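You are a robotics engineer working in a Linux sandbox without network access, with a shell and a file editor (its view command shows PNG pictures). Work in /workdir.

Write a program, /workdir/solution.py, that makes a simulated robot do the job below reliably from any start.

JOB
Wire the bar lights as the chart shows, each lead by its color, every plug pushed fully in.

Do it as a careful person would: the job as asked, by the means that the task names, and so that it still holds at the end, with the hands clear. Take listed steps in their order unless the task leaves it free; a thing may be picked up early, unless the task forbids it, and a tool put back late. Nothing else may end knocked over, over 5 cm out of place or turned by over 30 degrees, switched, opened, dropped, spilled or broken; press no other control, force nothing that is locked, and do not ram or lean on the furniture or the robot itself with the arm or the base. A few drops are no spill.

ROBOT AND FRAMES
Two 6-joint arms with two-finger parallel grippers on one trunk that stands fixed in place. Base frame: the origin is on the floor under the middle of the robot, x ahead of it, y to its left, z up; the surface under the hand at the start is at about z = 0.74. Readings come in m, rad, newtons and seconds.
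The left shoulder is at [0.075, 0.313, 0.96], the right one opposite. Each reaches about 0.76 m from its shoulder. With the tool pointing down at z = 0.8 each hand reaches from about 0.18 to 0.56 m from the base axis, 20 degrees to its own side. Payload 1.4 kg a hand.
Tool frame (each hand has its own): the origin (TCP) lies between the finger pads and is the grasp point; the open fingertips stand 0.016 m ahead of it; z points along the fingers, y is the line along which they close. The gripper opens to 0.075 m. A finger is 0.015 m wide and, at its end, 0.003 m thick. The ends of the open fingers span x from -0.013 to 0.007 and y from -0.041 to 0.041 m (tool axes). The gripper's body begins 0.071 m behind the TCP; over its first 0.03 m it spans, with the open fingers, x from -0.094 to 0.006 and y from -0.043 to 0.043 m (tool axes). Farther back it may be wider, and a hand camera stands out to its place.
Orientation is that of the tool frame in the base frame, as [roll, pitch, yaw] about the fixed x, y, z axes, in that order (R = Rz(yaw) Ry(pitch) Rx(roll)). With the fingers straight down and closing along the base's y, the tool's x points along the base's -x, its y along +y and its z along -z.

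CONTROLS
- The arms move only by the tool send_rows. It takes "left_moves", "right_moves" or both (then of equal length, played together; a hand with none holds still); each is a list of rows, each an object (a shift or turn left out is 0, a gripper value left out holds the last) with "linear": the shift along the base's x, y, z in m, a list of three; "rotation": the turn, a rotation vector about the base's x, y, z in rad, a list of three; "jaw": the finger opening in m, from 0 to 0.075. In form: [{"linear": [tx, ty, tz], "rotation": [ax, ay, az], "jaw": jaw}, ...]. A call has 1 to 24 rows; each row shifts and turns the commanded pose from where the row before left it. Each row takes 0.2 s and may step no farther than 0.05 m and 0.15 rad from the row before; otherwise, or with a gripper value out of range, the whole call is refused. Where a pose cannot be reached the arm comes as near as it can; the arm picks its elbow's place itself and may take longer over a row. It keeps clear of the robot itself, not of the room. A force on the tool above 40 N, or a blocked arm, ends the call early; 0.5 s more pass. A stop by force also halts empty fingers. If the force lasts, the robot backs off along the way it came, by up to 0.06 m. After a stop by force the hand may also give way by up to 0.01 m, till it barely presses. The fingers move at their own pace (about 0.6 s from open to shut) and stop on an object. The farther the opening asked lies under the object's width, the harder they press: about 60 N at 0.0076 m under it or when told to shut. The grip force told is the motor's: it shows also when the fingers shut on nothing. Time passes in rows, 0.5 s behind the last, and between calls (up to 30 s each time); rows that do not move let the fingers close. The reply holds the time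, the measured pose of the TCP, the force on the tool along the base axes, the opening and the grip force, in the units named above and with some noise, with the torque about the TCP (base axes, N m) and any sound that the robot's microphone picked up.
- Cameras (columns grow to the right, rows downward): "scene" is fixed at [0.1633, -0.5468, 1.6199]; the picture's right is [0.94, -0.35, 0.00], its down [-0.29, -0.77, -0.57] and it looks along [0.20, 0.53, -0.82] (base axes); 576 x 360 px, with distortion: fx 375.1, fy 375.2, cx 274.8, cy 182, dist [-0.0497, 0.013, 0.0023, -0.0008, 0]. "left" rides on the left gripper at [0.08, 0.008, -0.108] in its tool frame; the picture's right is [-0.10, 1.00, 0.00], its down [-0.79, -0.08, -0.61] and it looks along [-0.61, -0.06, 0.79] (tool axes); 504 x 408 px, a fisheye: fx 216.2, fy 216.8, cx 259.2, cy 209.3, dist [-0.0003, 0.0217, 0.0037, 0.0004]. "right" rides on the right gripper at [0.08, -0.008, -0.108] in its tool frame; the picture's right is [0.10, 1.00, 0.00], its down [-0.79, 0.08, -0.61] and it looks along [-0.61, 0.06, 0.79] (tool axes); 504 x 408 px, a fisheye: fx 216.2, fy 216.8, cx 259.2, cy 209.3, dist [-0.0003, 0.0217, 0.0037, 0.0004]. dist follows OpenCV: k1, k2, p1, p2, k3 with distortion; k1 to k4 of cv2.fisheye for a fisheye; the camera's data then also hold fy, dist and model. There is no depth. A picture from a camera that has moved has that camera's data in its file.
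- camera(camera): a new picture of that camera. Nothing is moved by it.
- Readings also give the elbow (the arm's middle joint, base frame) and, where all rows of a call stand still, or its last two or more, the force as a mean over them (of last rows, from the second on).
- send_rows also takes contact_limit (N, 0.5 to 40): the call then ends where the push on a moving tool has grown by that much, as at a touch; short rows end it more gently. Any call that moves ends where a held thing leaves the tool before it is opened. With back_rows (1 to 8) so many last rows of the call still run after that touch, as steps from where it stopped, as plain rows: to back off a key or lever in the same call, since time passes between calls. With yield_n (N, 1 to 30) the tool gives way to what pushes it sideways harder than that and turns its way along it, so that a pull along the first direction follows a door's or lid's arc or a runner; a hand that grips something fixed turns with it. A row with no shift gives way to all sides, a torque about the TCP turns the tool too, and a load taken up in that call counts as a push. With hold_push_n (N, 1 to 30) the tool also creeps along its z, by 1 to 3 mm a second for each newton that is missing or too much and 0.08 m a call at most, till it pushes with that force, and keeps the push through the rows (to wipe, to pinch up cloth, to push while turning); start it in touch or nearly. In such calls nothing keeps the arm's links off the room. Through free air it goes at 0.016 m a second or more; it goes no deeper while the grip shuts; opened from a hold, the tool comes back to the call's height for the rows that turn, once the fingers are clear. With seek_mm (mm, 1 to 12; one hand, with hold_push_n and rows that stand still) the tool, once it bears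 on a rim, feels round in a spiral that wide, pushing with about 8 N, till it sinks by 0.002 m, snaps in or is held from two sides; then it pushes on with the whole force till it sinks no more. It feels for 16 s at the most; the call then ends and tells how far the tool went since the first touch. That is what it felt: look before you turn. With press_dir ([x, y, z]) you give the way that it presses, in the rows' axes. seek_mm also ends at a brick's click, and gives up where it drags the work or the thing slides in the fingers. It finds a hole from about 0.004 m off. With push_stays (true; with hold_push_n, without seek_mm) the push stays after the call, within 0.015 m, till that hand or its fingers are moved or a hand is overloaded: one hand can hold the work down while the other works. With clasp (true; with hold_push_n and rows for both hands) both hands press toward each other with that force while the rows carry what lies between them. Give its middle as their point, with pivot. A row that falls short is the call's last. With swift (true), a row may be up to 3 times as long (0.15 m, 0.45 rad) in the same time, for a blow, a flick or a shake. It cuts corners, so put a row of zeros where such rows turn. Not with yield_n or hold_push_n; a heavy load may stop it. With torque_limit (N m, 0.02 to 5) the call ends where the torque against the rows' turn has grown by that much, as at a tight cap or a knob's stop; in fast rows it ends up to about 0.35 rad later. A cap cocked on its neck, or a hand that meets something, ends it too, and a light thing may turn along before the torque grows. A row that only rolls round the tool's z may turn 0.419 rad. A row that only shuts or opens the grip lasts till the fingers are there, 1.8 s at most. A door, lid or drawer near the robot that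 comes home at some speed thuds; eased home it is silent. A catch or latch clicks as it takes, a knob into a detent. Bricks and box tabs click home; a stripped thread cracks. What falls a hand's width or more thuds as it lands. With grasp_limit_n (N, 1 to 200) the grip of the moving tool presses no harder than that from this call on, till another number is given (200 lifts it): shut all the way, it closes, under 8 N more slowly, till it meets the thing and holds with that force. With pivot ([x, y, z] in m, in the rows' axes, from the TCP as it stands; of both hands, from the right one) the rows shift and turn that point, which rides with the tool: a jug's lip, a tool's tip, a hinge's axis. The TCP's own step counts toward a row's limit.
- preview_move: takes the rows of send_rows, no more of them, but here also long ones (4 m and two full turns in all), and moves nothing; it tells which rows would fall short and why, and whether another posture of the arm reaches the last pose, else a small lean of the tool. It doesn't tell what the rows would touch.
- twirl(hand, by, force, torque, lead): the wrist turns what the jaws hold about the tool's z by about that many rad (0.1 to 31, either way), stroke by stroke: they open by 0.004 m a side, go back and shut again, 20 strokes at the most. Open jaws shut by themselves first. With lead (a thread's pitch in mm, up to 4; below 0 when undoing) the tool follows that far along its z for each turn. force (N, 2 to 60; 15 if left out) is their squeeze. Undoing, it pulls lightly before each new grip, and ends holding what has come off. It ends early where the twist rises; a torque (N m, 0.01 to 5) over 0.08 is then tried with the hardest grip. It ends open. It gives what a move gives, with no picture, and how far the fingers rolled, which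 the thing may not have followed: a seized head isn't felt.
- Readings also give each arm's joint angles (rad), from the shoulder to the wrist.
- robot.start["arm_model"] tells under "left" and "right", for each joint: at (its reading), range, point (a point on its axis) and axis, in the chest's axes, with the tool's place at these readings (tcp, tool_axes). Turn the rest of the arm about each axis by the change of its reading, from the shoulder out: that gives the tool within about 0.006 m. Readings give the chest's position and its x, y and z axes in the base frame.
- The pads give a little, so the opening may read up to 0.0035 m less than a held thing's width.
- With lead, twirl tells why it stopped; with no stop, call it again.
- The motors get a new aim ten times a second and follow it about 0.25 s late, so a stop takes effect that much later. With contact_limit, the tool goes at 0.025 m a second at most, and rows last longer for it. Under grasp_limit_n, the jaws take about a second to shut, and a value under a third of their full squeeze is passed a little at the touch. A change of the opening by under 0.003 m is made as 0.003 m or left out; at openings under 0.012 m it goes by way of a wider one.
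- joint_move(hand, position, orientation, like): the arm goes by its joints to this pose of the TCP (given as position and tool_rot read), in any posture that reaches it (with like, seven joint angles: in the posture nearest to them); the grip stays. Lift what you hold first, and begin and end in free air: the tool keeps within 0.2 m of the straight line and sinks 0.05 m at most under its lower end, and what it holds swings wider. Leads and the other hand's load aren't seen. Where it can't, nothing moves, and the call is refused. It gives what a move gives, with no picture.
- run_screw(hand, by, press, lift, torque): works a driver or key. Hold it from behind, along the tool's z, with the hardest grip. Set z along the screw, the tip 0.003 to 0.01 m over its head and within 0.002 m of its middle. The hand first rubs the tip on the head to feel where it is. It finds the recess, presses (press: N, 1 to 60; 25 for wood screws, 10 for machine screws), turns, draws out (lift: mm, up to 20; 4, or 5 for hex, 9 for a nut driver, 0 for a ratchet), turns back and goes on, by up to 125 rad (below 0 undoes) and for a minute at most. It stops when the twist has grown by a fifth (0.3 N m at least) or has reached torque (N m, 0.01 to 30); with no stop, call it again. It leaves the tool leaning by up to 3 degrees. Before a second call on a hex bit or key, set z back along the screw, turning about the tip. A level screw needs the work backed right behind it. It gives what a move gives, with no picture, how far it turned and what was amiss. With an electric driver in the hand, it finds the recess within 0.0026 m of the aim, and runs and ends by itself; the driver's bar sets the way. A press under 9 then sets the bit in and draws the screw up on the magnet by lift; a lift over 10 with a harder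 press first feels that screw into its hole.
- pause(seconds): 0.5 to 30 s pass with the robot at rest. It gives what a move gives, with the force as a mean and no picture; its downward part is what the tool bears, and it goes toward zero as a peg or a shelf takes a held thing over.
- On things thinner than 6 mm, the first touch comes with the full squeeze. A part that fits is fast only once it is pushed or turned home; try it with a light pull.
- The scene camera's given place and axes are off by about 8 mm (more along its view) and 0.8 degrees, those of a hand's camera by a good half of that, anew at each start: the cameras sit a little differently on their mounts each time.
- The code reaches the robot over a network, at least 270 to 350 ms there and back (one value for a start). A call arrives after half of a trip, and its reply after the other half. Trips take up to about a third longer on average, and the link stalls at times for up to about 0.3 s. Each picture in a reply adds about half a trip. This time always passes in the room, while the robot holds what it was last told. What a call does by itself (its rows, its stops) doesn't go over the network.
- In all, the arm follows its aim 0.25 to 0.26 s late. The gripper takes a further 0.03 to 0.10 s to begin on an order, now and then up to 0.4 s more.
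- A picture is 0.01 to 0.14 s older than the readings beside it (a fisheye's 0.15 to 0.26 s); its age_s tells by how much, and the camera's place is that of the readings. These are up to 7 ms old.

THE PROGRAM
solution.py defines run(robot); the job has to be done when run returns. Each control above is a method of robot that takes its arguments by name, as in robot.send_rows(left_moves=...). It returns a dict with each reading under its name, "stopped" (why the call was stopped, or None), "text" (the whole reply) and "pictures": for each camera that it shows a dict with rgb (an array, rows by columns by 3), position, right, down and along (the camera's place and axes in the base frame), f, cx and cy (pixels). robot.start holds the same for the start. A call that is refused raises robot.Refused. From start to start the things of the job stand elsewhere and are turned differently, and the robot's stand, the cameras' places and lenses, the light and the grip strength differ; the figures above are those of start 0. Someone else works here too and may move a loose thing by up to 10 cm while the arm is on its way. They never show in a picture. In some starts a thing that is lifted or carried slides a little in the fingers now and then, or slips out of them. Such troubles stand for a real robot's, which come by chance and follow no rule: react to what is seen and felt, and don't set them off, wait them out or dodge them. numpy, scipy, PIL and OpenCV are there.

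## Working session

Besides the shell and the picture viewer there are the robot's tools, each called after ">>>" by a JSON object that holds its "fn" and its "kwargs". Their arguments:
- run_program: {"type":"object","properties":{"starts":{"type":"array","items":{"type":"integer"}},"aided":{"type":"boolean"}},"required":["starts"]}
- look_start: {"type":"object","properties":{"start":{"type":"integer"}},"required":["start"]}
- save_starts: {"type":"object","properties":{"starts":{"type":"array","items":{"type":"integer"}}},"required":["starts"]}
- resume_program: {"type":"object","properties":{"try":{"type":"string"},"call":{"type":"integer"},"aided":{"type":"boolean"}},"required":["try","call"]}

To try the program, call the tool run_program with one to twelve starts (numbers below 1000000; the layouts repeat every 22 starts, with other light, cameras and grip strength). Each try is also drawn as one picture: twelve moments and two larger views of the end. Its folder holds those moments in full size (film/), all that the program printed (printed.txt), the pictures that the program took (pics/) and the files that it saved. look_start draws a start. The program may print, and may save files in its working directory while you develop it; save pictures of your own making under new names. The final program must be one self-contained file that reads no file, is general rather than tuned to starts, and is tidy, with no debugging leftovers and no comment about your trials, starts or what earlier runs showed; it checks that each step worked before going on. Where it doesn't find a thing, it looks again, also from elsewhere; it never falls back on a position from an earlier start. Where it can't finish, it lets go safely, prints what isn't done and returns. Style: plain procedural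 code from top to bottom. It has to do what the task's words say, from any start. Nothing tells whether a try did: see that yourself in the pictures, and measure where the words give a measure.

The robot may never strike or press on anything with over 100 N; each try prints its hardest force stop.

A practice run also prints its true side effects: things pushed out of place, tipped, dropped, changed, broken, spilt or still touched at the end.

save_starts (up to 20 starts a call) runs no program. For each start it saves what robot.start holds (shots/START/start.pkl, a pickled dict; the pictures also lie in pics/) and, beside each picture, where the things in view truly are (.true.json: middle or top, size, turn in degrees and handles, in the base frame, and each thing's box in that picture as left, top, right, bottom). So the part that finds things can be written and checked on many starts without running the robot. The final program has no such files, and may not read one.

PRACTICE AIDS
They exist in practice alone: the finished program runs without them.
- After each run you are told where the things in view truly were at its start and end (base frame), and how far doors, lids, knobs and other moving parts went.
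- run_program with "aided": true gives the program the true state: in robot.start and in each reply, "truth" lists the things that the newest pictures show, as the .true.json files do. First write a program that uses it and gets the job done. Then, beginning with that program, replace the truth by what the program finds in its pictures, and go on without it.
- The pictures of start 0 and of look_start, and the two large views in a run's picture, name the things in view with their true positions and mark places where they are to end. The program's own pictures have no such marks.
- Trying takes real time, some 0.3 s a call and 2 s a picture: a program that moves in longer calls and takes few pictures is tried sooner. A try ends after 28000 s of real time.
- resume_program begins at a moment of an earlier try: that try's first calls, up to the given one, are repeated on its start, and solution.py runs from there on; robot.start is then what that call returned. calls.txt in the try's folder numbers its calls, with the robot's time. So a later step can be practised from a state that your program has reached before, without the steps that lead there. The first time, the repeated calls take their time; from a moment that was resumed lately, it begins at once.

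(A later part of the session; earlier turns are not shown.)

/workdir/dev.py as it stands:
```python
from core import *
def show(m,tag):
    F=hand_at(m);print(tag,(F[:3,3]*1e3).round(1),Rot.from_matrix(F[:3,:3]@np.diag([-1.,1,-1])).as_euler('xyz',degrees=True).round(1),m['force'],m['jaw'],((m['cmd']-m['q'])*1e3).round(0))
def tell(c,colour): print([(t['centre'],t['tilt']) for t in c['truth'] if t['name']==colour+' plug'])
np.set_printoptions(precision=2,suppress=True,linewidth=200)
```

>>> {"fn": "run_program", "kwargs": {"starts": [0,1], "aided": true}}

```text
start 0: the program ran to its end; ended at 7 s after 3 calls; force stops 0; side effects: none; picture: runs/021_start0/film.png
truly, at the start (base frame, m): black lead middle [0.344, 0.192, 0.743]; black plug middle [0.345, 0.384, 0.746], turned -31.0 degrees; black plug middle [0.343, 0.001, 0.746], turned -9.0 degrees; yellow lead middle [0.41, 0.105, 0.743]; yellow plug middle [0.4, 0.296, 0.746], turned -36.0 degrees; yellow plug middle [0.421, -0.087, 0.746], turned -55.0 degrees; green lead middle [0.568, 0.192, 0.744]; green plug middle [0.572, 0.383, 0.746], turned -104.0 degrees; green plug middle [0.592, 0.002, 0.746], turned -80.0 degrees; red lead middle [0.577, 0.119, 0.743]; red plug middle [0.581, 0.308, 0.746], turned -172.0 degrees; red plug middle [0.544, -0.069, 0.746], turned 7.0 degrees; blue lead middle [0.618, 0.089, 0.743]; blue plug middle [0.619, 0.28, 0.746], turned 13.0 degrees; blue plug middle [0.618, -0.103, 0.746], turned 11.0 degrees; brown mailer left front ear middle [0.327, -0.493, 0.741], turned to -0.0 degrees (shut 90.0, open 0.0)
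truly, at the end (base frame, m): black lead middle [0.344, 0.192, 0.743]; black plug middle [0.345, 0.384, 0.746], turned -31.0 degrees; black plug middle [0.343, 0.001, 0.746], turned -9.0 degrees; yellow lead middle [0.41, 0.105, 0.743]; yellow plug middle [0.4, 0.296, 0.746], turned -36.0 degrees; yellow plug middle [0.421, -0.087, 0.746], turned -55.0 degrees; green lead middle [0.568, 0.192, 0.744]; green plug middle [0.572, 0.383, 0.746], turned -104.0 degrees; green plug middle [0.592, 0.002, 0.746], turned -80.0 degrees; red lead middle [0.577, 0.119, 0.743]; red plug middle [0.581, 0.308, 0.746], turned -172.0 degrees; red plug middle [0.544, -0.069, 0.746], turned 7.0 degrees; blue lead middle [0.618, 0.089, 0.743]; blue plug middle [0.619, 0.28, 0.746], turned 13.0 degrees; blue plug middle [0.618, -0.103, 0.746], turned 11.0 degrees; brown mailer left front ear middle [0.327, -0.493, 0.741], turned to -0.0 degrees (shut 90.0, open 0.0)
truly, parts that move: brown mailer left front ear turns from 90 (shut) to 0 (open) degrees: -0 at the start, -0 to -0 on the way, -0 at the end
Traceback (most recent call last):
  File "solution.py", line 1048, in run
    try: job(robot)
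         ~~~^^^^^^^
  File "solution.py", line 1021, in job
    study_bar(robot, arm)
    ~~~~~~~~~^^^^^^^^^^^^
  File "solution.py", line 576, in study_bar
    if q is not None and travel(robot, arm, q, .075) and find_bar(arm, look(robot, arm)):
                                                                       ~~~~^^^^^^^^^^^^
  File "solution.py", line 516, in look
    log_picture(arm, picture, reply)  #DEV
    ~~~~~~~~~~~^^^^^^^^^^^^^^^^^^^^^
  File "solution.py", line 1041, in log_picture
    say('  pic', sum(e[0] == 'pic' for e in LOG), 'call', sum(e[0] in ('pic', 'move') for e in LOG) + 1, 't', reply['time'], arm['name'])
                                                                                                              ~~~~~^^^^^^^^
KeyError: 'time'

seated 0 takes 0 pushes 0

start 1: the program ran to its end; ended at 7 s after 3 calls; force stops 0; side effects: none; picture: runs/021_start1/film.png
truly, at the start (base frame, m): black lead middle [0.407, 0.138, 0.743]; black plug middle [0.469, 0.32, 0.746], turned 37.0 degrees; black plug middle [0.354, -0.046, 0.746], turned 9.0 degrees; yellow lead middle [0.348, -0.023, 0.743]; yellow plug middle [0.319, 0.166, 0.746], turned 22.0 degrees; yellow plug middle [0.383, -0.211, 0.746], turned 98.0 degrees; green lead middle [0.549, -0.008, 0.743]; green plug middle [0.55, 0.184, 0.746], turned 13.0 degrees; green plug middle [0.55, -0.199, 0.746], turned 14.0 degrees; red lead middle [0.566, -0.127, 0.743]; red plug middle [0.566, 0.064, 0.746], turned -32.0 degrees; red plug middle [0.566, -0.319, 0.746], turned -26.0 degrees; blue lead middle [0.619, -0.001, 0.743]; blue plug middle [0.62, 0.191, 0.746], turned -53.0 degrees; blue plug middle [0.619, -0.192, 0.746], turned -18.0 degrees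; main breaker middle [0.35, 0.47, 0.774], turned -90.0 degrees
truly, at the end (base frame, m): black lead middle [0.407, 0.138, 0.743]; black plug middle [0.469, 0.32, 0.746], turned 37.0 degrees; black plug middle [0.354, -0.046, 0.746], turned 9.0 degrees; yellow lead middle [0.348, -0.023, 0.743]; yellow plug middle [0.319, 0.166, 0.746], turned 22.0 degrees; yellow plug middle [0.383, -0.211, 0.746], turned 98.0 degrees; green lead middle [0.549, -0.008, 0.743]; green plug middle [0.55, 0.184, 0.746], turned 13.0 degrees; red plug middle [0.566, 0.064, 0.746], turned -32.0 degrees; red plug middle [0.566, -0.319, 0.746], turned -26.0 degrees; blue lead middle [0.619, -0.001, 0.743]; blue plug middle [0.62, 0.191, 0.746], turned -53.0 degrees; blue plug middle [0.619, -0.192, 0.746], turned -18.0 degrees; brown mailer left front ear middle [0.327, -0.593, 0.741], turned to -0.0 degrees (shut 90.0, open 0.0); brown mailer left inner wall middle [0.403, -0.529, 0.741], turned to 0.0 degrees (shut 90.0, open 0.0); red breaker middle [0.46, 0.38, 0.774], turned -90.0 degrees
truly, parts that move: brown mailer left front ear turns from 90 (shut) to 0 (open) degrees: -0 at the start, -0 to -0 on the way, -0 at the end; brown mailer left inner wall turns from 90 (shut) to 0 (open) degrees: 0 at the start, 0 to 0 on the way, 0 at the end
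Traceback (most recent call last):
  File "solution.py", line 1048, in run
    try: job(robot)
         ~~~^^^^^^^
  File "solution.py", line 1021, in job
    study_bar(robot, arm)
    ~~~~~~~~~^^^^^^^^^^^^
  File "solution.py", line 576, in study_bar
    if q is not None and travel(robot, arm, q, .075) and find_bar(arm, look(robot, arm)):
                                                                       ~~~~^^^^^^^^^^^^
  File "solution.py", line 516, in look
    log_picture(arm, picture, reply)  #DEV
    ~~~~~~~~~~~^^^^^^^^^^^^^^^^^^^^^
  File "solution.py", line 1041, in log_picture
    say('  pic', sum(e[0] == 'pic' for e in LOG), 'call', sum(e[0] in ('pic', 'move') for e in LOG) + 1, 't', reply['time'], arm['name'])
                                                                                                              ~~~~~^^^^^^^^
KeyError: 'time'

seated 0 takes 0 pushes 0
```

```bash
cd /workdir/s; ls -la; cat b.sh; cat dev.py; wc -l p*.py
```

```text
total 1255820
drwxr-xr-x 2 agent agent      4096 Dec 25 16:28 .
drwxr-xr-x 8 agent agent      4096 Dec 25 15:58 ..
-rw-r--r-- 1 agent agent 696867480 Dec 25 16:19 P19.pkl
-rw-r--r-- 1 agent agent 588864765 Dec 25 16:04 V.pkl
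-rwxr-xr-x 1 agent agent       130 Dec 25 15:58 b.sh
-rw-r--r-- 1 agent agent       780 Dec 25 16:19 ba.py
-rw-r--r-- 1 agent agent      3718 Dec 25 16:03 ba2.py
-rw-r--r-- 1 agent agent      1480 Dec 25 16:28 dev.py
-rw-r--r-- 1 agent agent      1122 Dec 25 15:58 e5.py
-rw-r--r-- 1 agent agent       722 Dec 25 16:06 e6.py
-rw-r--r-- 1 agent agent      9486 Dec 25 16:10 lay.pkl
-rw-r--r-- 1 agent agent     51022 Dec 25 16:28 lib.py
-rw-r--r-- 1 agent agent      2606 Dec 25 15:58 p0_head.py
-rw-r--r-- 1 agent agent      9135 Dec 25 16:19 p1_bar.py
-rw-r--r-- 1 agent agent     11847 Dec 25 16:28 p2_arm.py
-rw-r--r-- 1 agent agent      5437 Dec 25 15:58 p3_look.py
-rw-r--r-- 1 agent agent      7614 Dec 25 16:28 p4_plugs.py
-rw-r--r-- 1 agent agent      7567 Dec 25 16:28 p5_grip.py
-rw-r--r-- 1 agent agent      2869 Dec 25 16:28 p6_insert.py
-rw-r--r-- 1 agent agent      2467 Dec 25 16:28 p9_main.py
-rw-r--r-- 1 agent agent       577 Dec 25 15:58 t.py
-rw-r--r-- 1 agent agent       908 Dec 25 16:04 t1.py
-rw-r--r-- 1 agent agent      1412 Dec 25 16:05 t2.py
-rw-r--r-- 1 agent agent       508 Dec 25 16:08 t3.py
-rw-r--r-- 1 agent agent       222 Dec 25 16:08 t4.py
-rw-r--r-- 1 agent agent      1451 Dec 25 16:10 t5.py
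-rw-r--r-- 1 agent agent      1694 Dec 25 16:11 t6.py
-rw-r--r-- 1 agent agent       625 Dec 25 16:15 t7.py
-rw-r--r-- 1 agent agent      1629 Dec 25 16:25 t8.py
-rw-r--r-- 1 agent agent      1239 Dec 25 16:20 t9.py
-rw-r--r-- 1 agent agent     12608 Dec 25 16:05 x.pkl
#!/bin/bash
cd /workdir/s; cat p[0-9]_*.py dev.py > lib.py; cat lib.py "$@" > ../solution.py; cd ..; python3 -c "import solution"
import pickle, time, traceback
np.set_printoptions(precision=1, suppress=True, linewidth=200)
LOG = []
TEXT = []
def say(*a): TEXT.append(' '.join(map(str, a)))
def state(arm): return {k: np.copy(arm[k]) for k in ('q', 'slack', 'errors', 'jaw', 'command')}
def log_move(arm, reply):
    extra = [l for l in reply['text'].split('\n') if not l.startswith(('left_', 'right_', 'chest', 'time', 'left joints', 'right joints', 'stops so far', 'stopped in'))]
    if extra or reply['stopped']: say('  !', reply['time'], reply['stopped'], extra)
    LOG.append(('move', arm['name'], {k: v for k, v in reply.items() if k not in ('text', 'truth')}, state(arm)))
def log_picture(arm, picture, reply):
    say('  pic', sum(e[0] == 'pic' for e in LOG), 'call', sum(e[0] in ('pic', 'move') for e in LOG) + 1, 't', reply['time'], arm['name'])
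    LOG.append(('pic', arm['name'], dict(picture), state(arm), reply.get('truth'), dict(SEATED)))
def dump(robot):
    pickle.dump((LOG, ARMS, robot.start), open('log.pkl', 'wb')); open('say.txt', 'w').write('\n'.join(TEXT))
def show(arm, tag):
    F = hand_at(arm); say(tag, F[:3, 3] * 1e3, Rotation.from_matrix(F[:3, :3] @ np.diag([-1., 1, -1])).as_euler('xyz', degrees=True), arm['force'], arm['jaw'])
def run(robot):
    try: job(robot)
    except Exception: print(traceback.format_exc()[-900:])
    print('seated', len(SEATED), 'takes', sum(t.startswith('shut') for t in TEXT), 'pushes', sum(t.startswith('push 4') for t in TEXT))
    dump(robot)
   87 p0_head.py
  177 p1_bar.py
  246 p2_arm.py
  111 p3_look.py
  140 p4_plugs.py
  159 p5_grip.py
   58 p6_insert.py
   51 p9_main.py
 1029 total
```

```bash
cd /workdir/s; cat p0_head.py p1_bar.py
```

```text
"""Wires the bar lights as the chart shows.

Everything is planned in the bar's frame: the origin lies on the table under the middle of the
socket faces, x points into the sockets, y to the left and z up. Poses are 4 x 4 matrices.
"""
from itertools import product

import cv2
import numpy as np
from scipy.optimize import least_squares
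from scipy.spatial.transform import Rotation

MM = 0.001
X, Y, Z = np.eye(3)
RNG = np.random.default_rng(0)


# ---------------------------------------------------------------- poses and lenses

def turn(w):
    angle = np.linalg.norm(w)
    if angle < 1e-12:
        return np.eye(3)
    x, y, z = w / angle
    K = np.array([[0, -z, y], [z, 0, -x], [-y, x, 0]])
    return np.eye(3) + np.sin(angle) * K + (1 - np.cos(angle)) * K @ K


def frame(position, axes=np.eye(3)):
    T = np.eye(4)
    T[:3, :3], T[:3, 3] = axes, position
    return T


def nudge(T, step):
    return frame(T[:3, 3] + step[:3], turn(np.asarray(step[3:6])) @ T[:3, :3])


def shifted(T, shift):
    return frame(T[:3, 3] + shift, T[:3, :3])


def gap(A, B):
    """The shift and turn that take pose B to pose A."""
    return np.r_[A[:3, 3] - B[:3, 3], Rotation.from_matrix(A[:3, :3] @ B[:3, :3].T).as_rotvec()]


def place(T, points):
    return points @ T[:3, :3].T + T[:3, 3]


def heading(yaw, pitch=0, roll=0):
    """Axes whose x is turned left by yaw and raised by pitch (degrees)."""
    return Rotation.from_euler('xyz', [roll, -pitch, yaw], degrees=True).as_matrix()


def hand_pose(position, yaw=0, pitch=0, roll=0):
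    """A tool pose: at pitch 0 the fingers point down, with more they swing toward the heading."""
    return frame(position, heading(yaw, pitch, roll) @ np.diag([-1., 1, -1]))


def upright(axes):
    U, _, V = np.linalg.svd(np.array(axes).T)
    return U @ V


def project(lens, eye, points):
    Q = (points - eye[:3, 3]) @ eye[:3, :3]
    r = np.hypot(Q[..., 0], Q[..., 1]) + 1e-12
    t = np.arctan2(r, Q[..., 2])
    k, t2 = lens['dist'], t * t
    scale = t * (1 + t2 * (k[0] + t2 * (k[1] + t2 * (k[2] + t2 * k[3])))) / r
    return Q[..., :2] * scale[..., None] * [lens['f'], lens['fy']] + [lens['cx'], lens['cy']]


def in_view(lens, uv):
    rows, columns = lens['rgb'].shape[:2]
    u, v = uv[..., 0], uv[..., 1]
    inside = (u > 3) & (u < columns - 4) & (v > 3) & (v < rows - 4)
    return inside & (np.hypot(u - lens['cx'], v - lens['cy']) < 1.11 * lens['f'])


def sample(image, uv, how=cv2.INTER_LINEAR):
    flat = np.float32(uv).reshape(-1, uv.shape[-2], 2)
    return cv2.remap(image, flat, None, how).reshape(uv.shape[:-1] + image.shape[2:])


# ---------------------------------------------------------------- the bar

# The sockets from left to right: unit, label, y.
SOCKETS = {'driver OUT': .2549, 'dimmer IN': .1777, 'dimmer OUT': .1376, 'splitter IN': .0754, 'splitter A': .0393,
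           'splitter B': .0032, 'splitter C': -.033, 'amber IN': -.1061, 'white IN': -.1864, 'blue IN': -.2665}
HOLE_HEIGHT = .025
# The units' middles and half widths, then the units and their board as boxes.
UNITS = [(.255, .035), (.1577, .04), (.0212, .075), (-.1061, .029), (-.1864, .029), (-.2665, .029)]
BAR = np.array([([.001, y - w, 0], [.057, y + w, .048]) for y, w in UNITS] + [([-.004, -.31, 0], [.062, .31, .009])])
CHART_FOOT, CHART_LEAN = .183, .36           # the chart's sheet stands behind the bar and leans back


def arc(u, v, ru, rv, start, end):
    t = np.radians(np.linspace(start, end, 17))
    return list(zip(u + ru * np.cos(t), v + rv * np.sin(t)))


LETTERS = {
    'IN': [[(-5.6, -4.2), (-5.6, 4.2)], [(-1.6, -4.2), (-1.6, 4.2), (5.4, -4.2), (5.4, 4.2)]],
    'OUT': [arc(-9.3, 0, 4, 4.3, 0, 360), [(-2, 4.2)] + arc(1.1, -1.3, 3.1, 3, 180, 360) + [(4.2, 4.2)],
            [(7.3, 4.2), (13.6, 4.2)], [(10.4, 4.2), (10.4, -4.2)]],
    'A': [[(-3.7, -4.2), (0, 4.3), (3.7, -4.2)], [(-2.5, -1.9), (2.5, -1.9)]],
    'B': [[(-3.2, .2)] + arc(1, 2.2, 2.1, 2, -90, 90) + [(-3.2, 4.2), (-3.2, -4.2)] + arc(1.2, -2, 2.3, 2.2, -90, 90)],
    'C': [arc(.1, 0, 3.9, 4.3, 40, 320)]}


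def drawn(width, height, strokes, pen):
    """A pattern with 2 px to the mm, from strokes given in mm about its middle."""
    image = np.zeros((height * 8, width * 8), np.uint8)
    for stroke in strokes:
        line = np.int32([((u + width / 2) * 8, (height / 2 - v) * 8) for u, v in stroke])
        cv2.polylines(image, [line], False, 255, int(pen * 8))
    return cv2.resize(np.float32(image) / 255, (width * 2, height * 2), interpolation=cv2.INTER_AREA)


def bar_marks():
    """What can be matched on the bar: kind, middle, the pattern's up direction and the pattern."""
    marks = []
    dot = [[(0, 0), (0, 0)]]
    ring = drawn(14, 14, [arc(0, 0, 3.6, 3.6, 0, 360)], 1.3) - .3 * drawn(14, 14, dot, 5.5)
    step = drawn(16, 10, [[(-20, -10), (20, -10)]], 20)
    for name, y in SOCKETS.items():
        unit, label = name.split()
        pale = unit in ('driver', 'dimmer')
        letters = drawn({'IN': 22, 'OUT': 34}.get(label, 18), 15, LETTERS[label], 2)
        marks.append(('label', [.0007, y, .0397 if pale else .04], Z, -letters if pale else letters))
        marks.append(('hole', [0, y, HOLE_HEIGHT], Z, ring if unit == 'splitter' else -drawn(14, 14, dot, 6)))
        if not pale:
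            marks.append(('edge', [.001, y, .011], Z, step[2:-2]))
        if unit == 'splitter':
            marks.append(('edge', [.0573, y, .0472], X, -step))
    marks += [('edge', [-.0036, y, .0003], Z, step[1:-1]) for y in np.arange(-.29, .3, .029)]
    marks.append(('text', [.0302, .021, .049], X, drawn(104, 24, [[(-40, 0), (40, 0)]], 9)))
    marks += [('lamp', [.0298, UNITS[i][0], .0538], X, sign * drawn(58, 58, dot, 46)) for i, sign in ((3, 1), (5, -1))]
    return [(kind, np.array(middle), up, pattern) for kind, middle, up, pattern in marks]


def bar_swatches():
    """Points on and before the bar, with their rough brightness and warmth."""
    rows = []
    for y in np.arange(-.33, .331, .01):
        rows.append((-.02, y, 0, .85, 0))
        if abs(y) < .305:
            rows.append((-.008, y, .004, .4, .1))
        for i, (low, high) in enumerate(BAR[:6]):
            if low[1] + .003 < y < high[1] - .003:
                rows += [(0, y, z, (.55, .75, .15, .3, .3, .3)[i], 0) for z in (.014, .028)]
                for x in (.008, .02, .034, .046):
                    if i > 2 and np.hypot(x - .027, y - (low[1] + high[1]) / 2) < .022:
                        rows.append((x, y, .052) + ((.6, .6), (.85, 0), (.55, -.5))[i - 3])
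                    else:
                        rows.append((x, y, .048, (.6, .85, .2, .45, .45, .45)[i], 0))
    return np.array(rows)


MARKS = bar_marks()
SWATCHES = bar_swatches()
TRUST = {'label': 1, 'hole': .8, 'edge': .4, 'text': .4, 'lamp': .25}


def behind_bar(eye, points, grow=-MM):
    """Which points the bar hides from this camera."""
    ray = (points - eye[:3, 3] + 1e-9)[..., None, :]
    a, b = (BAR[:, 0] - grow - eye[:3, 3]) / ray, (BAR[:, 1] + grow - eye[:3, 3]) / ray
    enter, leave = np.minimum(a, b).max(-1), np.maximum(a, b).min(-1)
    return ((enter < leave) & (enter > 0) & (enter < 1)).any(-1)


def likeness(picture, eyes, blur):
    """How much the picture looks like the bar, for each of these camera poses."""
    Q = np.einsum('knj,kji->kni', SWATCHES[:, :3] - eyes[:, None, :3, 3], eyes[:, :3, :3])
    uv = project(picture, np.eye(4), Q)
    shown = sample(picture['free'], uv)
    count = shown.sum(1, keepdims=True) + 1
    total = 0
    for name, expected, weight in (('grey', SWATCHES[:, 3], 1), ('warm', SWATCHES[:, 4], .5)):
        found = sample(cv2.GaussianBlur(picture[name], (0, 0), blur), uv)
        a, b = [(v - (v * shown).sum(1, keepdims=True) / count) * shown for v in (found, expected)]
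        total += weight * (a * b).sum(1) / np.sqrt((a * a).sum(1) * (b * b).sum(1) + 1)
    return total * np.sqrt(count[:, 0] / len(SWATCHES))


def rough_eye(picture, eye, doubt):
    """A random search about eye for the camera pose that explains the picture best."""
    spread = doubt * np.array([.02] * 3 + [.05] * 3)
    mean, cover = np.zeros(6), np.diag(spread ** 2)
    for count in [500] * 2 + [200] * 12:
        steps = RNG.multivariate_normal(mean, cover, count)
        score = likeness(picture, np.array([nudge(eye, s) for s in steps]), 1.5) - .004 * ((steps / spread) ** 2).sum(1)
        best = steps[np.argsort(-score)[:20]]
        mean, cover = best.mean(0), np.cov(best.T) + .25 * cover
    return nudge(eye, mean)


def peak(a, b, c):
    return .5 * (a - c) / min(a - 2 * b + c, -1e-9)


def match_marks(picture, eye, reach):
    """Looks for each mark within reach px of its expected place. Gives kind, point, pixel, weights."""
    found = []
    for index, (kind, middle, up, pattern) in enumerate(MARKS):
        h, w = pattern.shape
        axes = np.array([-Y, up]) * MM
        probes = middle + np.array([[0, 0], [1, 0], [0, 1], [-w / 5, 0], [w / 5, 0], [0, -h / 5], [0, h / 5]]) @ axes
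        uv = project(picture, eye, probes)
        view = eye[:3, 3] - middle
        if np.cross(-Y, up) @ view < .2 * np.linalg.norm(view) or sample(picture['free'], uv).min() < .5 \
                or behind_bar(eye, probes[[0, 3, 4]]).any():
            continue
        per_px = np.linalg.inv((uv[1:3] - uv[0]).T)
        grain = np.linalg.norm(per_px, axis=1)
        if kind in ('label', 'hole') and grain.max() > 4.2:
            continue
        edge = kind == 'edge'
        ru, rv = np.int32(np.clip(2 * reach * grain, 3, 50)) * [not edge, 1]
        u, v = np.meshgrid(np.arange(w + 2 * ru) - (w - 1) / 2 - ru, (h - 1) / 2 + rv - np.arange(h + 2 * rv))
        pixels = project(picture, eye, middle + np.dstack([u, v]) / 2 @ axes)
        patch = sample(picture['warm' if kind == 'lamp' else 'grey'], pixels, cv2.INTER_CUBIC)
        soft = cv2.GaussianBlur(pattern, (0, 0), 1.6 * grain[0], sigmaY=1.6 * grain[1], borderType=cv2.BORDER_REPLICATE)
        score = cv2.matchTemplate(patch, soft, cv2.TM_CCOEFF_NORMED)
        i, j = np.unravel_index(score.argmax(), score.shape)
        if score[i, j] < (.8 if edge else .65) or i in (0, 2 * rv) or (not edge and j in (0, 2 * ru)):
            continue
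        offset = np.array([0 if edge else j - ru + peak(*score[i, j - 1:j + 2]), rv - i - peak(*score[i - 1:i + 2, j])])
        weights = np.array([per_px[1] / grain[1], [0, 0]]) if edge else np.eye(2)
        found.append((kind, middle, project(picture, eye, middle + offset / 2 @ axes), weights * TRUST[kind], index))
    return found


def fit_eye(picture, guess, doubt, reaches):
    """The camera's pose from the bar's marks, with its information matrix; None where too few fit."""
    eye = guess
    for reach in reaches:
        found = match_marks(picture, eye, reach)
        if len(found) < 6:
            return None
        kinds, points, pixels, weights, index = map(np.array, zip(*found))

        def misfit(T):
            return np.einsum('nij,nj->ni', weights, project(picture, T, points) - pixels).ravel()

        for _ in range(8):
            r = misfit(eye)
            slope = np.stack([(misfit(nudge(eye, e)) - r) / 1e-5 for e in np.eye(6) * 1e-5], 1)
            size = np.linalg.norm(r.reshape(-1, 2), axis=1)
            w = np.repeat(1 / (1 + (6 * size / reach) ** 2), 2) / .2 ** 2
            information = slope.T @ (w[:, None] * slope)
            pull = slope.T @ (w * r) + gap(eye, guess) / doubt ** 2
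            eye = nudge(eye, -np.linalg.solve(information + np.diag(doubt ** -2.), pull))
    good = size < .7
    picture['found'] = [f for f, g in zip(found, good) if g]  #DEV
    if (kinds[good] == 'label').sum() < 3 or good.sum() < max(10, .7 * len(good)):
        return None
    return eye, information
```

```bash
cd /workdir/s; cat p2_arm.py p3_look.py
```

```text
# ---------------------------------------------------------------- the arms

JOINTS = [0, 1, 3, 4, 5, 6]                            # the third of the seven readings never moves
DRAG = np.array([3, 15, 7.5, 9, 7, 5]) * 1e-3          # how far friction keeps a joint behind its command
PLAY = np.array([2.7, .4, 0, .5, 1.1, .8]) * 1e-3      # how far backlash keeps it behind its reading
STIFFNESS = np.array([80., 80, 80, 10, 10, 10])        # N m / rad
# What an arm learns of itself: joint offsets, its camera's mount, where the bar stands.
ERROR_SIZES = np.r_[[.06] * 6, .005, .005, .008, [.006] * 3, .2, .2, .02]
BAR_GUESS = np.array([.5, 0, .74])
ARMS = {}


def read_pose(reply, name):
    return frame(reply[name + '_position'], Rotation.from_euler('xyz', reply[name + '_tool_rot']).as_matrix())


def new_arm(start, name):
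    model, chest, lens = start['arm_model'][name], np.array(start['chest position']), start['pictures'][name]
    axes, at = np.array(model['axis'])[JOINTS], np.array(model['at'])[JOINTS]
    eye = frame(lens['position'], upright([lens['right'], lens['down'], lens['along']]))
    return dict(name=name, side=1 if name == 'left' else -1, at=at, range=np.array(model['range'])[JOINTS].T,
                points=np.array(model['point'])[JOINTS] + chest, axes=axes / np.linalg.norm(axes, axis=1)[:, None],
                home=frame(chest + model['tcp'], upright(model['tool_axes'])), lens=lens,
                mount=np.linalg.inv(read_pose(start, name)) @ eye, errors=np.zeros(15), views=[], tips=[],
                q=at, command=at, slack=np.zeros(6), jaw=start[name + '_grip_width'], force=np.zeros(3),
                parked=False, snapped=False)


def forward(arm, q):
    """The tool's pose in the base frame by the robot's own model, and its Jacobian."""
    R, t, axes, points = np.eye(3), np.zeros(3), [], []
    for axis, point, angle in zip(arm['axes'], arm['points'], q - arm['at']):
        axes.append(R @ axis)
        points.append(R @ point + t)
        R = R @ turn(axis * angle)
        t = points[-1] - R @ point
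    T = frame(t, R) @ arm['home']
    return T, np.vstack([np.cross(axes, T[:3, 3] - points).T, np.transpose(axes)])


def inverse(arm, goal, q):
    scale = np.array([1, 1, 1, .2, .2, .2])
    for _ in range(30):
        T, J = forward(arm, q)
        error, J = gap(goal, T) * scale, J * scale[:, None]
        if np.linalg.norm(error) < 2e-5:
            break
        step = np.linalg.solve(J.T @ J + 1e-5 * np.eye(6), J.T @ error)
        before, q = q, np.clip(q + step * min(1, .5 / abs(step).max()), *(arm['range'] + [[-.15], [.15]]))
        if abs(q - before).max() < 1e-4:
            break
    return q, np.linalg.norm(error)


def hand_at(arm, q=None, slack=None, errors=None):
    """Where the tool truly is, in the bar's frame."""
    q, slack, errors = [arm[k] if v is None else v for k, v in (('q', q), ('slack', slack), ('errors', errors))]
    return shifted(forward(arm, q + errors[:6] - PLAY * slack)[0], errors[12:15] - BAR_GUESS)


def mount_of(arm):
    return nudge(arm['mount'], arm['errors'][6:12])


def joints_for(arm, goal, seed=None, margin=.04):
    """The joint readings at which the tool truly is at goal; None where it is out of reach."""
    goal, offsets = shifted(goal, BAR_GUESS - arm['errors'][12:15]), arm['errors'][:6]
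    if seed is None:
        away = goal[:3, 3] - .15 * goal[:3, 2] - arm['points'][0]
        seed = np.array([-np.arctan2(away[1], away[0]), .7, 1.4, .5, 1.57, 0])
    q, error = inverse(arm, goal, seed + offsets)
    q = q - offsets
    if error < 3e-4 and min((q - arm['range'][0]).min(), (arm['range'][1] - q).min()) > margin:
        return q


def calibrate(arm):
    def misfit(x):
        errors = x * ERROR_SIZES
        mount = nudge(arm['mount'], errors[6:12])
        views = [W @ gap(eye, hand_at(arm, q, slack, errors) @ mount) for q, slack, eye, W in arm['views']]
        tips = [(project(arm['lens'], mount, point) - uv) / [.4, 1] for point, uv in arm['tips']]
        return np.concatenate([x] + views + tips)

    arm['errors'] = least_squares(misfit, arm['errors'] / ERROR_SIZES, loss='soft_l1', f_scale=2.5, max_nfev=8).x * ERROR_SIZES


# ---------------------------------------------------------------- the gripper's shape and the room it needs

# Cuts through a finger along the tool's z: z, x of its slanted edge, thickness.
FINGER = np.array([(16, -5, 2), (8, -12.5, 3.2), (0, -20, 4.5), (-10, -29, 7), (-19, -37, 10.5), (-28, -45, 14),
                   (-35, -60, 17), (-42, -75, 20), (-55, -80, 23), (-71, -94, 23)]) * MM
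HOUSING = np.array(list(product(np.linspace(-.094, .006, 5), np.linspace(-.05, .05, 5), (-.071, -.1)))
                   + list(product((-.08, -.044, -.008), (-.035, .035), (-.14, -.18, -.22)))
                   + list(product((.03, .064, .096), (-.022, .022), (-.094, -.124))))
OBSTACLES = np.concatenate([
    BAR, [([.008, y - .02, 0], [.048, y + .02, z]) for (y, _), z in zip(UNITS, (.05, .068, .05, .06, .06, .06))],
    [([CHART_FOOT + CHART_LEAN * z, -.213, 0], [.6, .213, z + .02]) for z in np.arange(0, .27, .02)],
    [([-.2, .383, 0], [.6, 1, .072]), ([-.2, -1, 0], [.6, -.44, .03])]])


def finger_points(jaw, side):
    """One finger's corners and edges, cut by cut."""
    return np.array([[(x, side * (jaw / 2 + y), z) for x in np.linspace(front, .006, 5) for y in (0, thick)]
                     for z, front, thick in FINGER])


def gripper_points(jaw):
    return np.concatenate([finger_points(jaw, side).reshape(-1, 3) for side in (-1, 1)] + [HOUSING])


def clearance(points):
    """How near the points come to the bar, the chart's stand and the things at either side."""
    out = np.maximum(OBSTACLES[:, 0] - points[:, None], points[:, None] - OBSTACLES[:, 1])
    return (np.linalg.norm(np.maximum(out, 0), axis=-1) + np.minimum(out.max(-1), 0)).min()


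def headroom(hand, jaw):
    points = place(hand, gripper_points(jaw))
    return min(clearance(points), points[:, 2].min())


def unhidden(arm, jaw, rim):
    """1 where the hand's camera sees past its own gripper, keeping rim px off it."""
    lens, mount = arm['lens'], mount_of(arm)
    hidden = np.zeros(lens['rgb'].shape[:2], np.uint8)
    parts = [HOUSING[HOUSING[:, 0] < .01]]
    for side in (-1, 1):
        cuts = finger_points(jaw, side)
        parts += [np.r_[a, b] for a, b in zip(cuts, cuts[1:])]
    for part in parts:
        cv2.fillConvexPoly(hidden, cv2.convexHull(np.int32(16 * project(lens, mount, part))), 1, shift=4)
    hidden = cv2.dilate(hidden, np.ones((2 * rim + 1, 2 * rim + 1)))
    pixels = np.dstack(np.meshgrid(np.arange(hidden.shape[1]), np.arange(hidden.shape[0])))
    return np.float32(in_view(lens, pixels) & (hidden == 0))


# ---------------------------------------------------------------- moving

def send(robot, arm, rows, **options):
    reply = robot.send_rows(**{arm['name'] + '_moves': rows}, **options)
    q = inverse(arm, read_pose(reply, arm['name']), np.array(reply[arm['name'] + '_joint angles'])[JOINTS])[0]
    arm.update(slack=np.clip(arm['slack'] + (q - arm['q']) / .002, -1, 1), q=q, parked=False,
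               jaw=reply[arm['name'] + '_grip_width'], force=np.array(reply[arm['name'] + '_contact_force']))
    arm['snapped'] = arm['snapped'] or 'snap' in reply['text']
    arm['cut short'] = bool(reply['stopped']) or 'out of reach' in reply['text']
    log_move(arm, reply)  #DEV
    return reply


def command(robot, arm, path, pace=1., jaw=None):
    """Leads the commanded joints along path, easing in and out. False where the robot cut it short."""
    path = np.array([arm['command']] + list(path))
    fine = np.concatenate([np.linspace(a, b, 6, endpoint=False) for a, b in zip(path, path[1:])] + [path[-1:]])
    poses = [forward(arm, q)[0] for q in fine]
    steps = np.array([gap(b, a) for a, b in zip(poses, poses[1:])])
    effort = np.maximum(np.linalg.norm(steps[:, :3], axis=1) / .04, np.linalg.norm(steps[:, 3:], axis=1) / .13)
    effort = np.r_[0, np.cumsum(effort + 1e-6)]
    count = int(effort[-1] / pace) + 2 + 3 * (effort[-1] > .5)
    speeds = np.minimum(np.minimum(np.arange(count) + 1, np.arange(count, 0, -1) - .5), 3)
    marks = np.r_[0, np.cumsum(speeds)] / speeds.sum() * effort[-1]
    poses = [forward(arm, q)[0] for q in np.array([np.interp(marks, effort, joint) for joint in fine.T]).T]
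    rows = [dict(linear=list(s[:3]), rotation=list(s[3:])) for s in (gap(b, a) for a, b in zip(poses, poses[1:]))]
    if jaw is not None:
        rows[0]['jaw'] = jaw
    for i in range(0, len(rows), 24):
        send(robot, arm, rows[i:i + 24])
        if arm['cut short']:
            arm['command'] = arm['q']
            return False
    arm['command'] = path[-1]
    return True


def drive(robot, arm, path, pace=1., jaw=None):
    """Moves through these joint readings in free air, leading each joint by its friction and backlash."""
    aims, last, aim = [], arm['q'] - PLAY * arm['slack'], arm['command']
    fine = abs(path[-1] - last).max() < .03
    lead = DRAG * (.8 if fine else 1)
    for q in path:
        way = np.sign(q - last) * (abs(q - last) > .0012)
        aim = np.where(way == 0, aim, q + way * (lead + PLAY))
        last = np.where(way == 0, last, q)
        aims.append(aim)
    done = command(robot, arm, aims, pace, jaw)
    arm['command'] = arm['q'] + np.clip(arm['command'] - arm['q'] + way * .1 * done, -lead, lead)
    return done


def glide(robot, arm, goals, pace=.5, jaw=None):
    """Moves the tool in straight lines through these poses."""
    path, pose = [arm['q']], hand_at(arm)
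    for goal in goals:
        step = gap(goal, pose)
        count = int(max(np.linalg.norm(step[:3]) / .03, np.linalg.norm(step[3:]) / .2)) + 1
        for k in range(1, count + 1):
            path.append(joints_for(arm, nudge(pose, step * k / count), path[-1], 0))
            if path[-1] is None:
                return False
        pose = goal
    return drive(robot, arm, path[1:], pace, jaw)


def settle(robot, arm, goal, within, tries=4):
    for _ in range(tries):
        if np.linalg.norm(gap(goal, hand_at(arm)) * [1, 1, 1, .04, .04, .04]) > within:
            glide(robot, arm, [goal], .3)


def nearest(arm, goal, q, firmness=.1):
    """Joint readings that bring the tool to goal's place, turned as nearly like goal as the arm can."""
    low, high = arm['range'] + [[.04], [-.04]]
    low[2] = min(.55, max(low[2], q[2]))
    weights = np.array([1, 1, 1] + [firmness] * 3)
    return least_squares(lambda q: gap(goal, hand_at(arm, q)) * weights, np.clip(q, low + 1e-6, high - 1e-6),
                         bounds=(low, high), max_nfev=12).x


def travel(robot, arm, q, jaw=None, pace=1., room=.035):
    """Goes to the joint readings q, in an arc high enough to clear everything."""
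    other = ARMS['right' if arm['name'] == 'left' else 'left']
    if not other['parked'] and q is not arm.get('rest'):
        park(robot, other)
    shares = np.linspace(0, 1, 9)
    line = [arm['q'] + (q - arm['q']) * s for s in shares]
    wide = max(arm['jaw'], jaw or 0)
    needed = min([room] + [headroom(hand_at(arm, end), wide) - .002 for end in (arm['q'], q)])
    for height in (0, .03, .06, .1, .15):
        lifts = height * np.minimum(1, 5 * np.minimum(shares, 1 - shares))
        path = [nearest(arm, shifted(hand_at(arm, p), lift * Z), p) if lift else p for p, lift in zip(line, lifts)]
        if all(headroom(hand_at(arm, p), wide) > needed for p in path[1:-1]):
            break
    return drive(robot, arm, path[1:], pace, jaw)


def park(robot, arm):
    """Takes the hand up and out to its own side."""
    arm['rest'] = inverse(arm, hand_pose([.26, arm['side'] * .45, 1.], arm['side'] * 15, 10), arm['at'])[0]
    travel(robot, arm, arm['rest'])
    arm['parked'] = True


def set_jaw(robot, arm, jaw):
    send(robot, arm, [{'jaw': jaw}, {}, {}])


# ---------------------------------------------------------------- looking

def look(robot, arm):
    reply = robot.camera(camera=arm['name'])  #DEV
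    picture = dict(reply['pictures'][arm['name']])
    log_picture(arm, picture, reply)  #DEV
    return prepared(arm, picture)


def prepared(arm, picture):
    rgb = np.float32(picture['rgb']) / 255
    picture.update(eye=hand_at(arm) @ mount_of(arm), free=unhidden(arm, arm['jaw'], 2 if arm['tips'] else 6), grey=rgb.mean(2),
                   warm=(rgb[..., 0] - rgb[..., 2]) / (rgb[..., 0] + rgb[..., 2] + .1))
    return picture


def learn_from(arm, picture, eye):
    """Adds the bar as this picture shows it to what the arm knows of itself."""
    fit = fit_eye(picture, eye, np.array([.02] * 3 + [.06] * 3), (8, 4, 2.5))
    if fit:
        cover = 2 * np.linalg.inv(fit[1] + np.eye(6)) + np.diag([.0004] * 3 + [.002] * 3) ** 2
        arm['views'].append((arm['q'], arm['slack'], fit[0], np.linalg.cholesky(np.linalg.inv(cover)).T))
        say('view', gap(fit[0], picture['eye']) * [1e3, 1e3, 1e3, 57, 57, 57], len(picture['found']))  #DEV
        calibrate(arm)
    return bool(fit)


def find_bar(arm, picture):
    shifts = np.array(list(product(np.arange(-.16, .161, .01), np.arange(-.26, .261, .015), [0])))
    score = likeness(picture, np.array([shifted(picture['eye'], s) for s in shifts]), 3)
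    for _ in range(6):
        shift = shifts[score.argmax()]
        score[np.linalg.norm(shifts - shift, axis=1) < .04] = -9
        if learn_from(arm, picture, rough_eye(picture, shifted(picture['eye'], shift), 1)):
            return True
    return False


def finger_tip(grey, near):
    """The pixel at which a finger's dark outline has grown 6 px wide."""
    u, v = np.int32(near)
    window = grey[v - 25:v + 35, u - 30:u + 31]
    dark, bright = np.percentile(window, [5, 70])
    cover = np.clip((bright - window) / (bright - dark), 0, 1)
    parts = cv2.connectedComponents(np.uint8(cover > .6))[1]
    finger = parts == np.bincount(parts[-1], cover[-1] > .6).argmax()
    cover = np.clip((cover - .1) / .8, 0, 1) * cv2.dilate(np.uint8(finger), np.ones((5, 5)))
    widths = cover.sum(1)
    i = max(1, np.argmax(widths > 6))
    column = np.average(np.arange(61), weights=cover[i - 1:i + 1].sum(0) + 1e-9)
    return np.array([u - 30 + column, v - 25 + np.interp(6, widths[i - 1:i + 1], [i - 1, i])])


# Poses from which the left hand sees the bar (mirrored for the right): x, y, z, yaw, pitch, roll.
STUDY_POSES = [(-.06, .2, .15, -10, 30, 10), (-.05, .24, .13, -45, 20, -10), (-.07, .04, .11, 25, 15, 10),
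               (-.04, .08, .075, 0, 30, 0), (-.05, -.06, .1, -50, 35, -10), (-.02, .16, .2, -30, 15, 0),
               (-.08, .12, .14, -20, 5, 15), (-.04, .16, .08, 30, 40, -10), (0, .1, .12, -70, 15, 15),
               (0, .2, .11, 60, 20, -15), (-.06, .12, .1, 0, 20, 0), (-.06, .02, .12, -20, 25, 0)]


def study_bar(robot, arm):
    """Finds the bar, and learns from several views of it where the hand and its camera truly are."""
    side, greys = arm['side'], []
    for x, y in ((-.12, .12), (-.12, 0), (-.16, .24), (-.06, .1)):
        q = joints_for(arm, hand_pose([x, side * y, .18], 0, 20))
        if q is not None and travel(robot, arm, q, .075) and find_bar(arm, look(robot, arm)):
            break
    else:
        return False
    for x, y, z, yaw, pitch, roll in STUDY_POSES:
        q = joints_for(arm, hand_pose([x, side * y, z], side * yaw, pitch, side * roll))
        if len(arm['views']) < 12 and q is not None and travel(robot, arm, q):
            picture = look(robot, arm)
            greys.append(picture['grey'])
            if len(arm['views']) < 4 or not learn_from(arm, picture, picture['eye']):
                learn_from(arm, picture, rough_eye(picture, picture['eye'], .5))
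    if len(arm['views']) < 5:
        return False
    for tip in np.array([[.006, -.0393, .012], [.006, .0393, .012]]):
        arm['tips'].append((tip, finger_tip(np.max(greys, 0), project(arm['lens'], mount_of(arm), tip))))
    calibrate(arm)
    say('errors', arm['errors'] * 1e3)  #DEV
    return True


def sharpness(lens, free, eye, points):
    """How well a camera at eye shows these points on the table, from 0 to 1."""
    view = eye[:3, 3] - points
    distance = np.linalg.norm(view, axis=-1)
    grain = distance / lens['f'] / np.sqrt(np.clip(view[..., 2] / distance, .01, 1))
    shown = (sample(free, project(lens, eye, points)) > .9) & ~behind_bar(eye, points)
    return shown * np.clip((.002 - grain) / .001, 0, 1)


def best_view(points, weights, busy=None):
    """The arm and joint readings from which the weighted points are seen best."""
    middle, options = np.average(points, 0, weights), []
    for arm in ARMS.values():
        free, mount = unhidden(arm, 0, 12), mount_of(arm)
        for _ in range(500):
            eye = middle * [1, 1, 0] + RNG.uniform([-.12, -.25, .16], [.04, .25, .28])
            hand = hand_pose([0, 0, 0], *RNG.uniform([-100, -10, -25], [100, 30, 25]))
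            hand[:3, 3] = eye - (hand @ mount)[:3, 3]
            gain = sharpness(arm['lens'], free, hand @ mount, points) @ weights
            options.append((gain * (.85 if arm['parked'] else 1), arm, hand))
    for gain, arm, hand in sorted(options, key=lambda option: -option[0]):
        q = joints_for(arm, hand, margin=.08) if headroom(hand, .03) > .03 else None
        if q is not None:
            return arm, q
```

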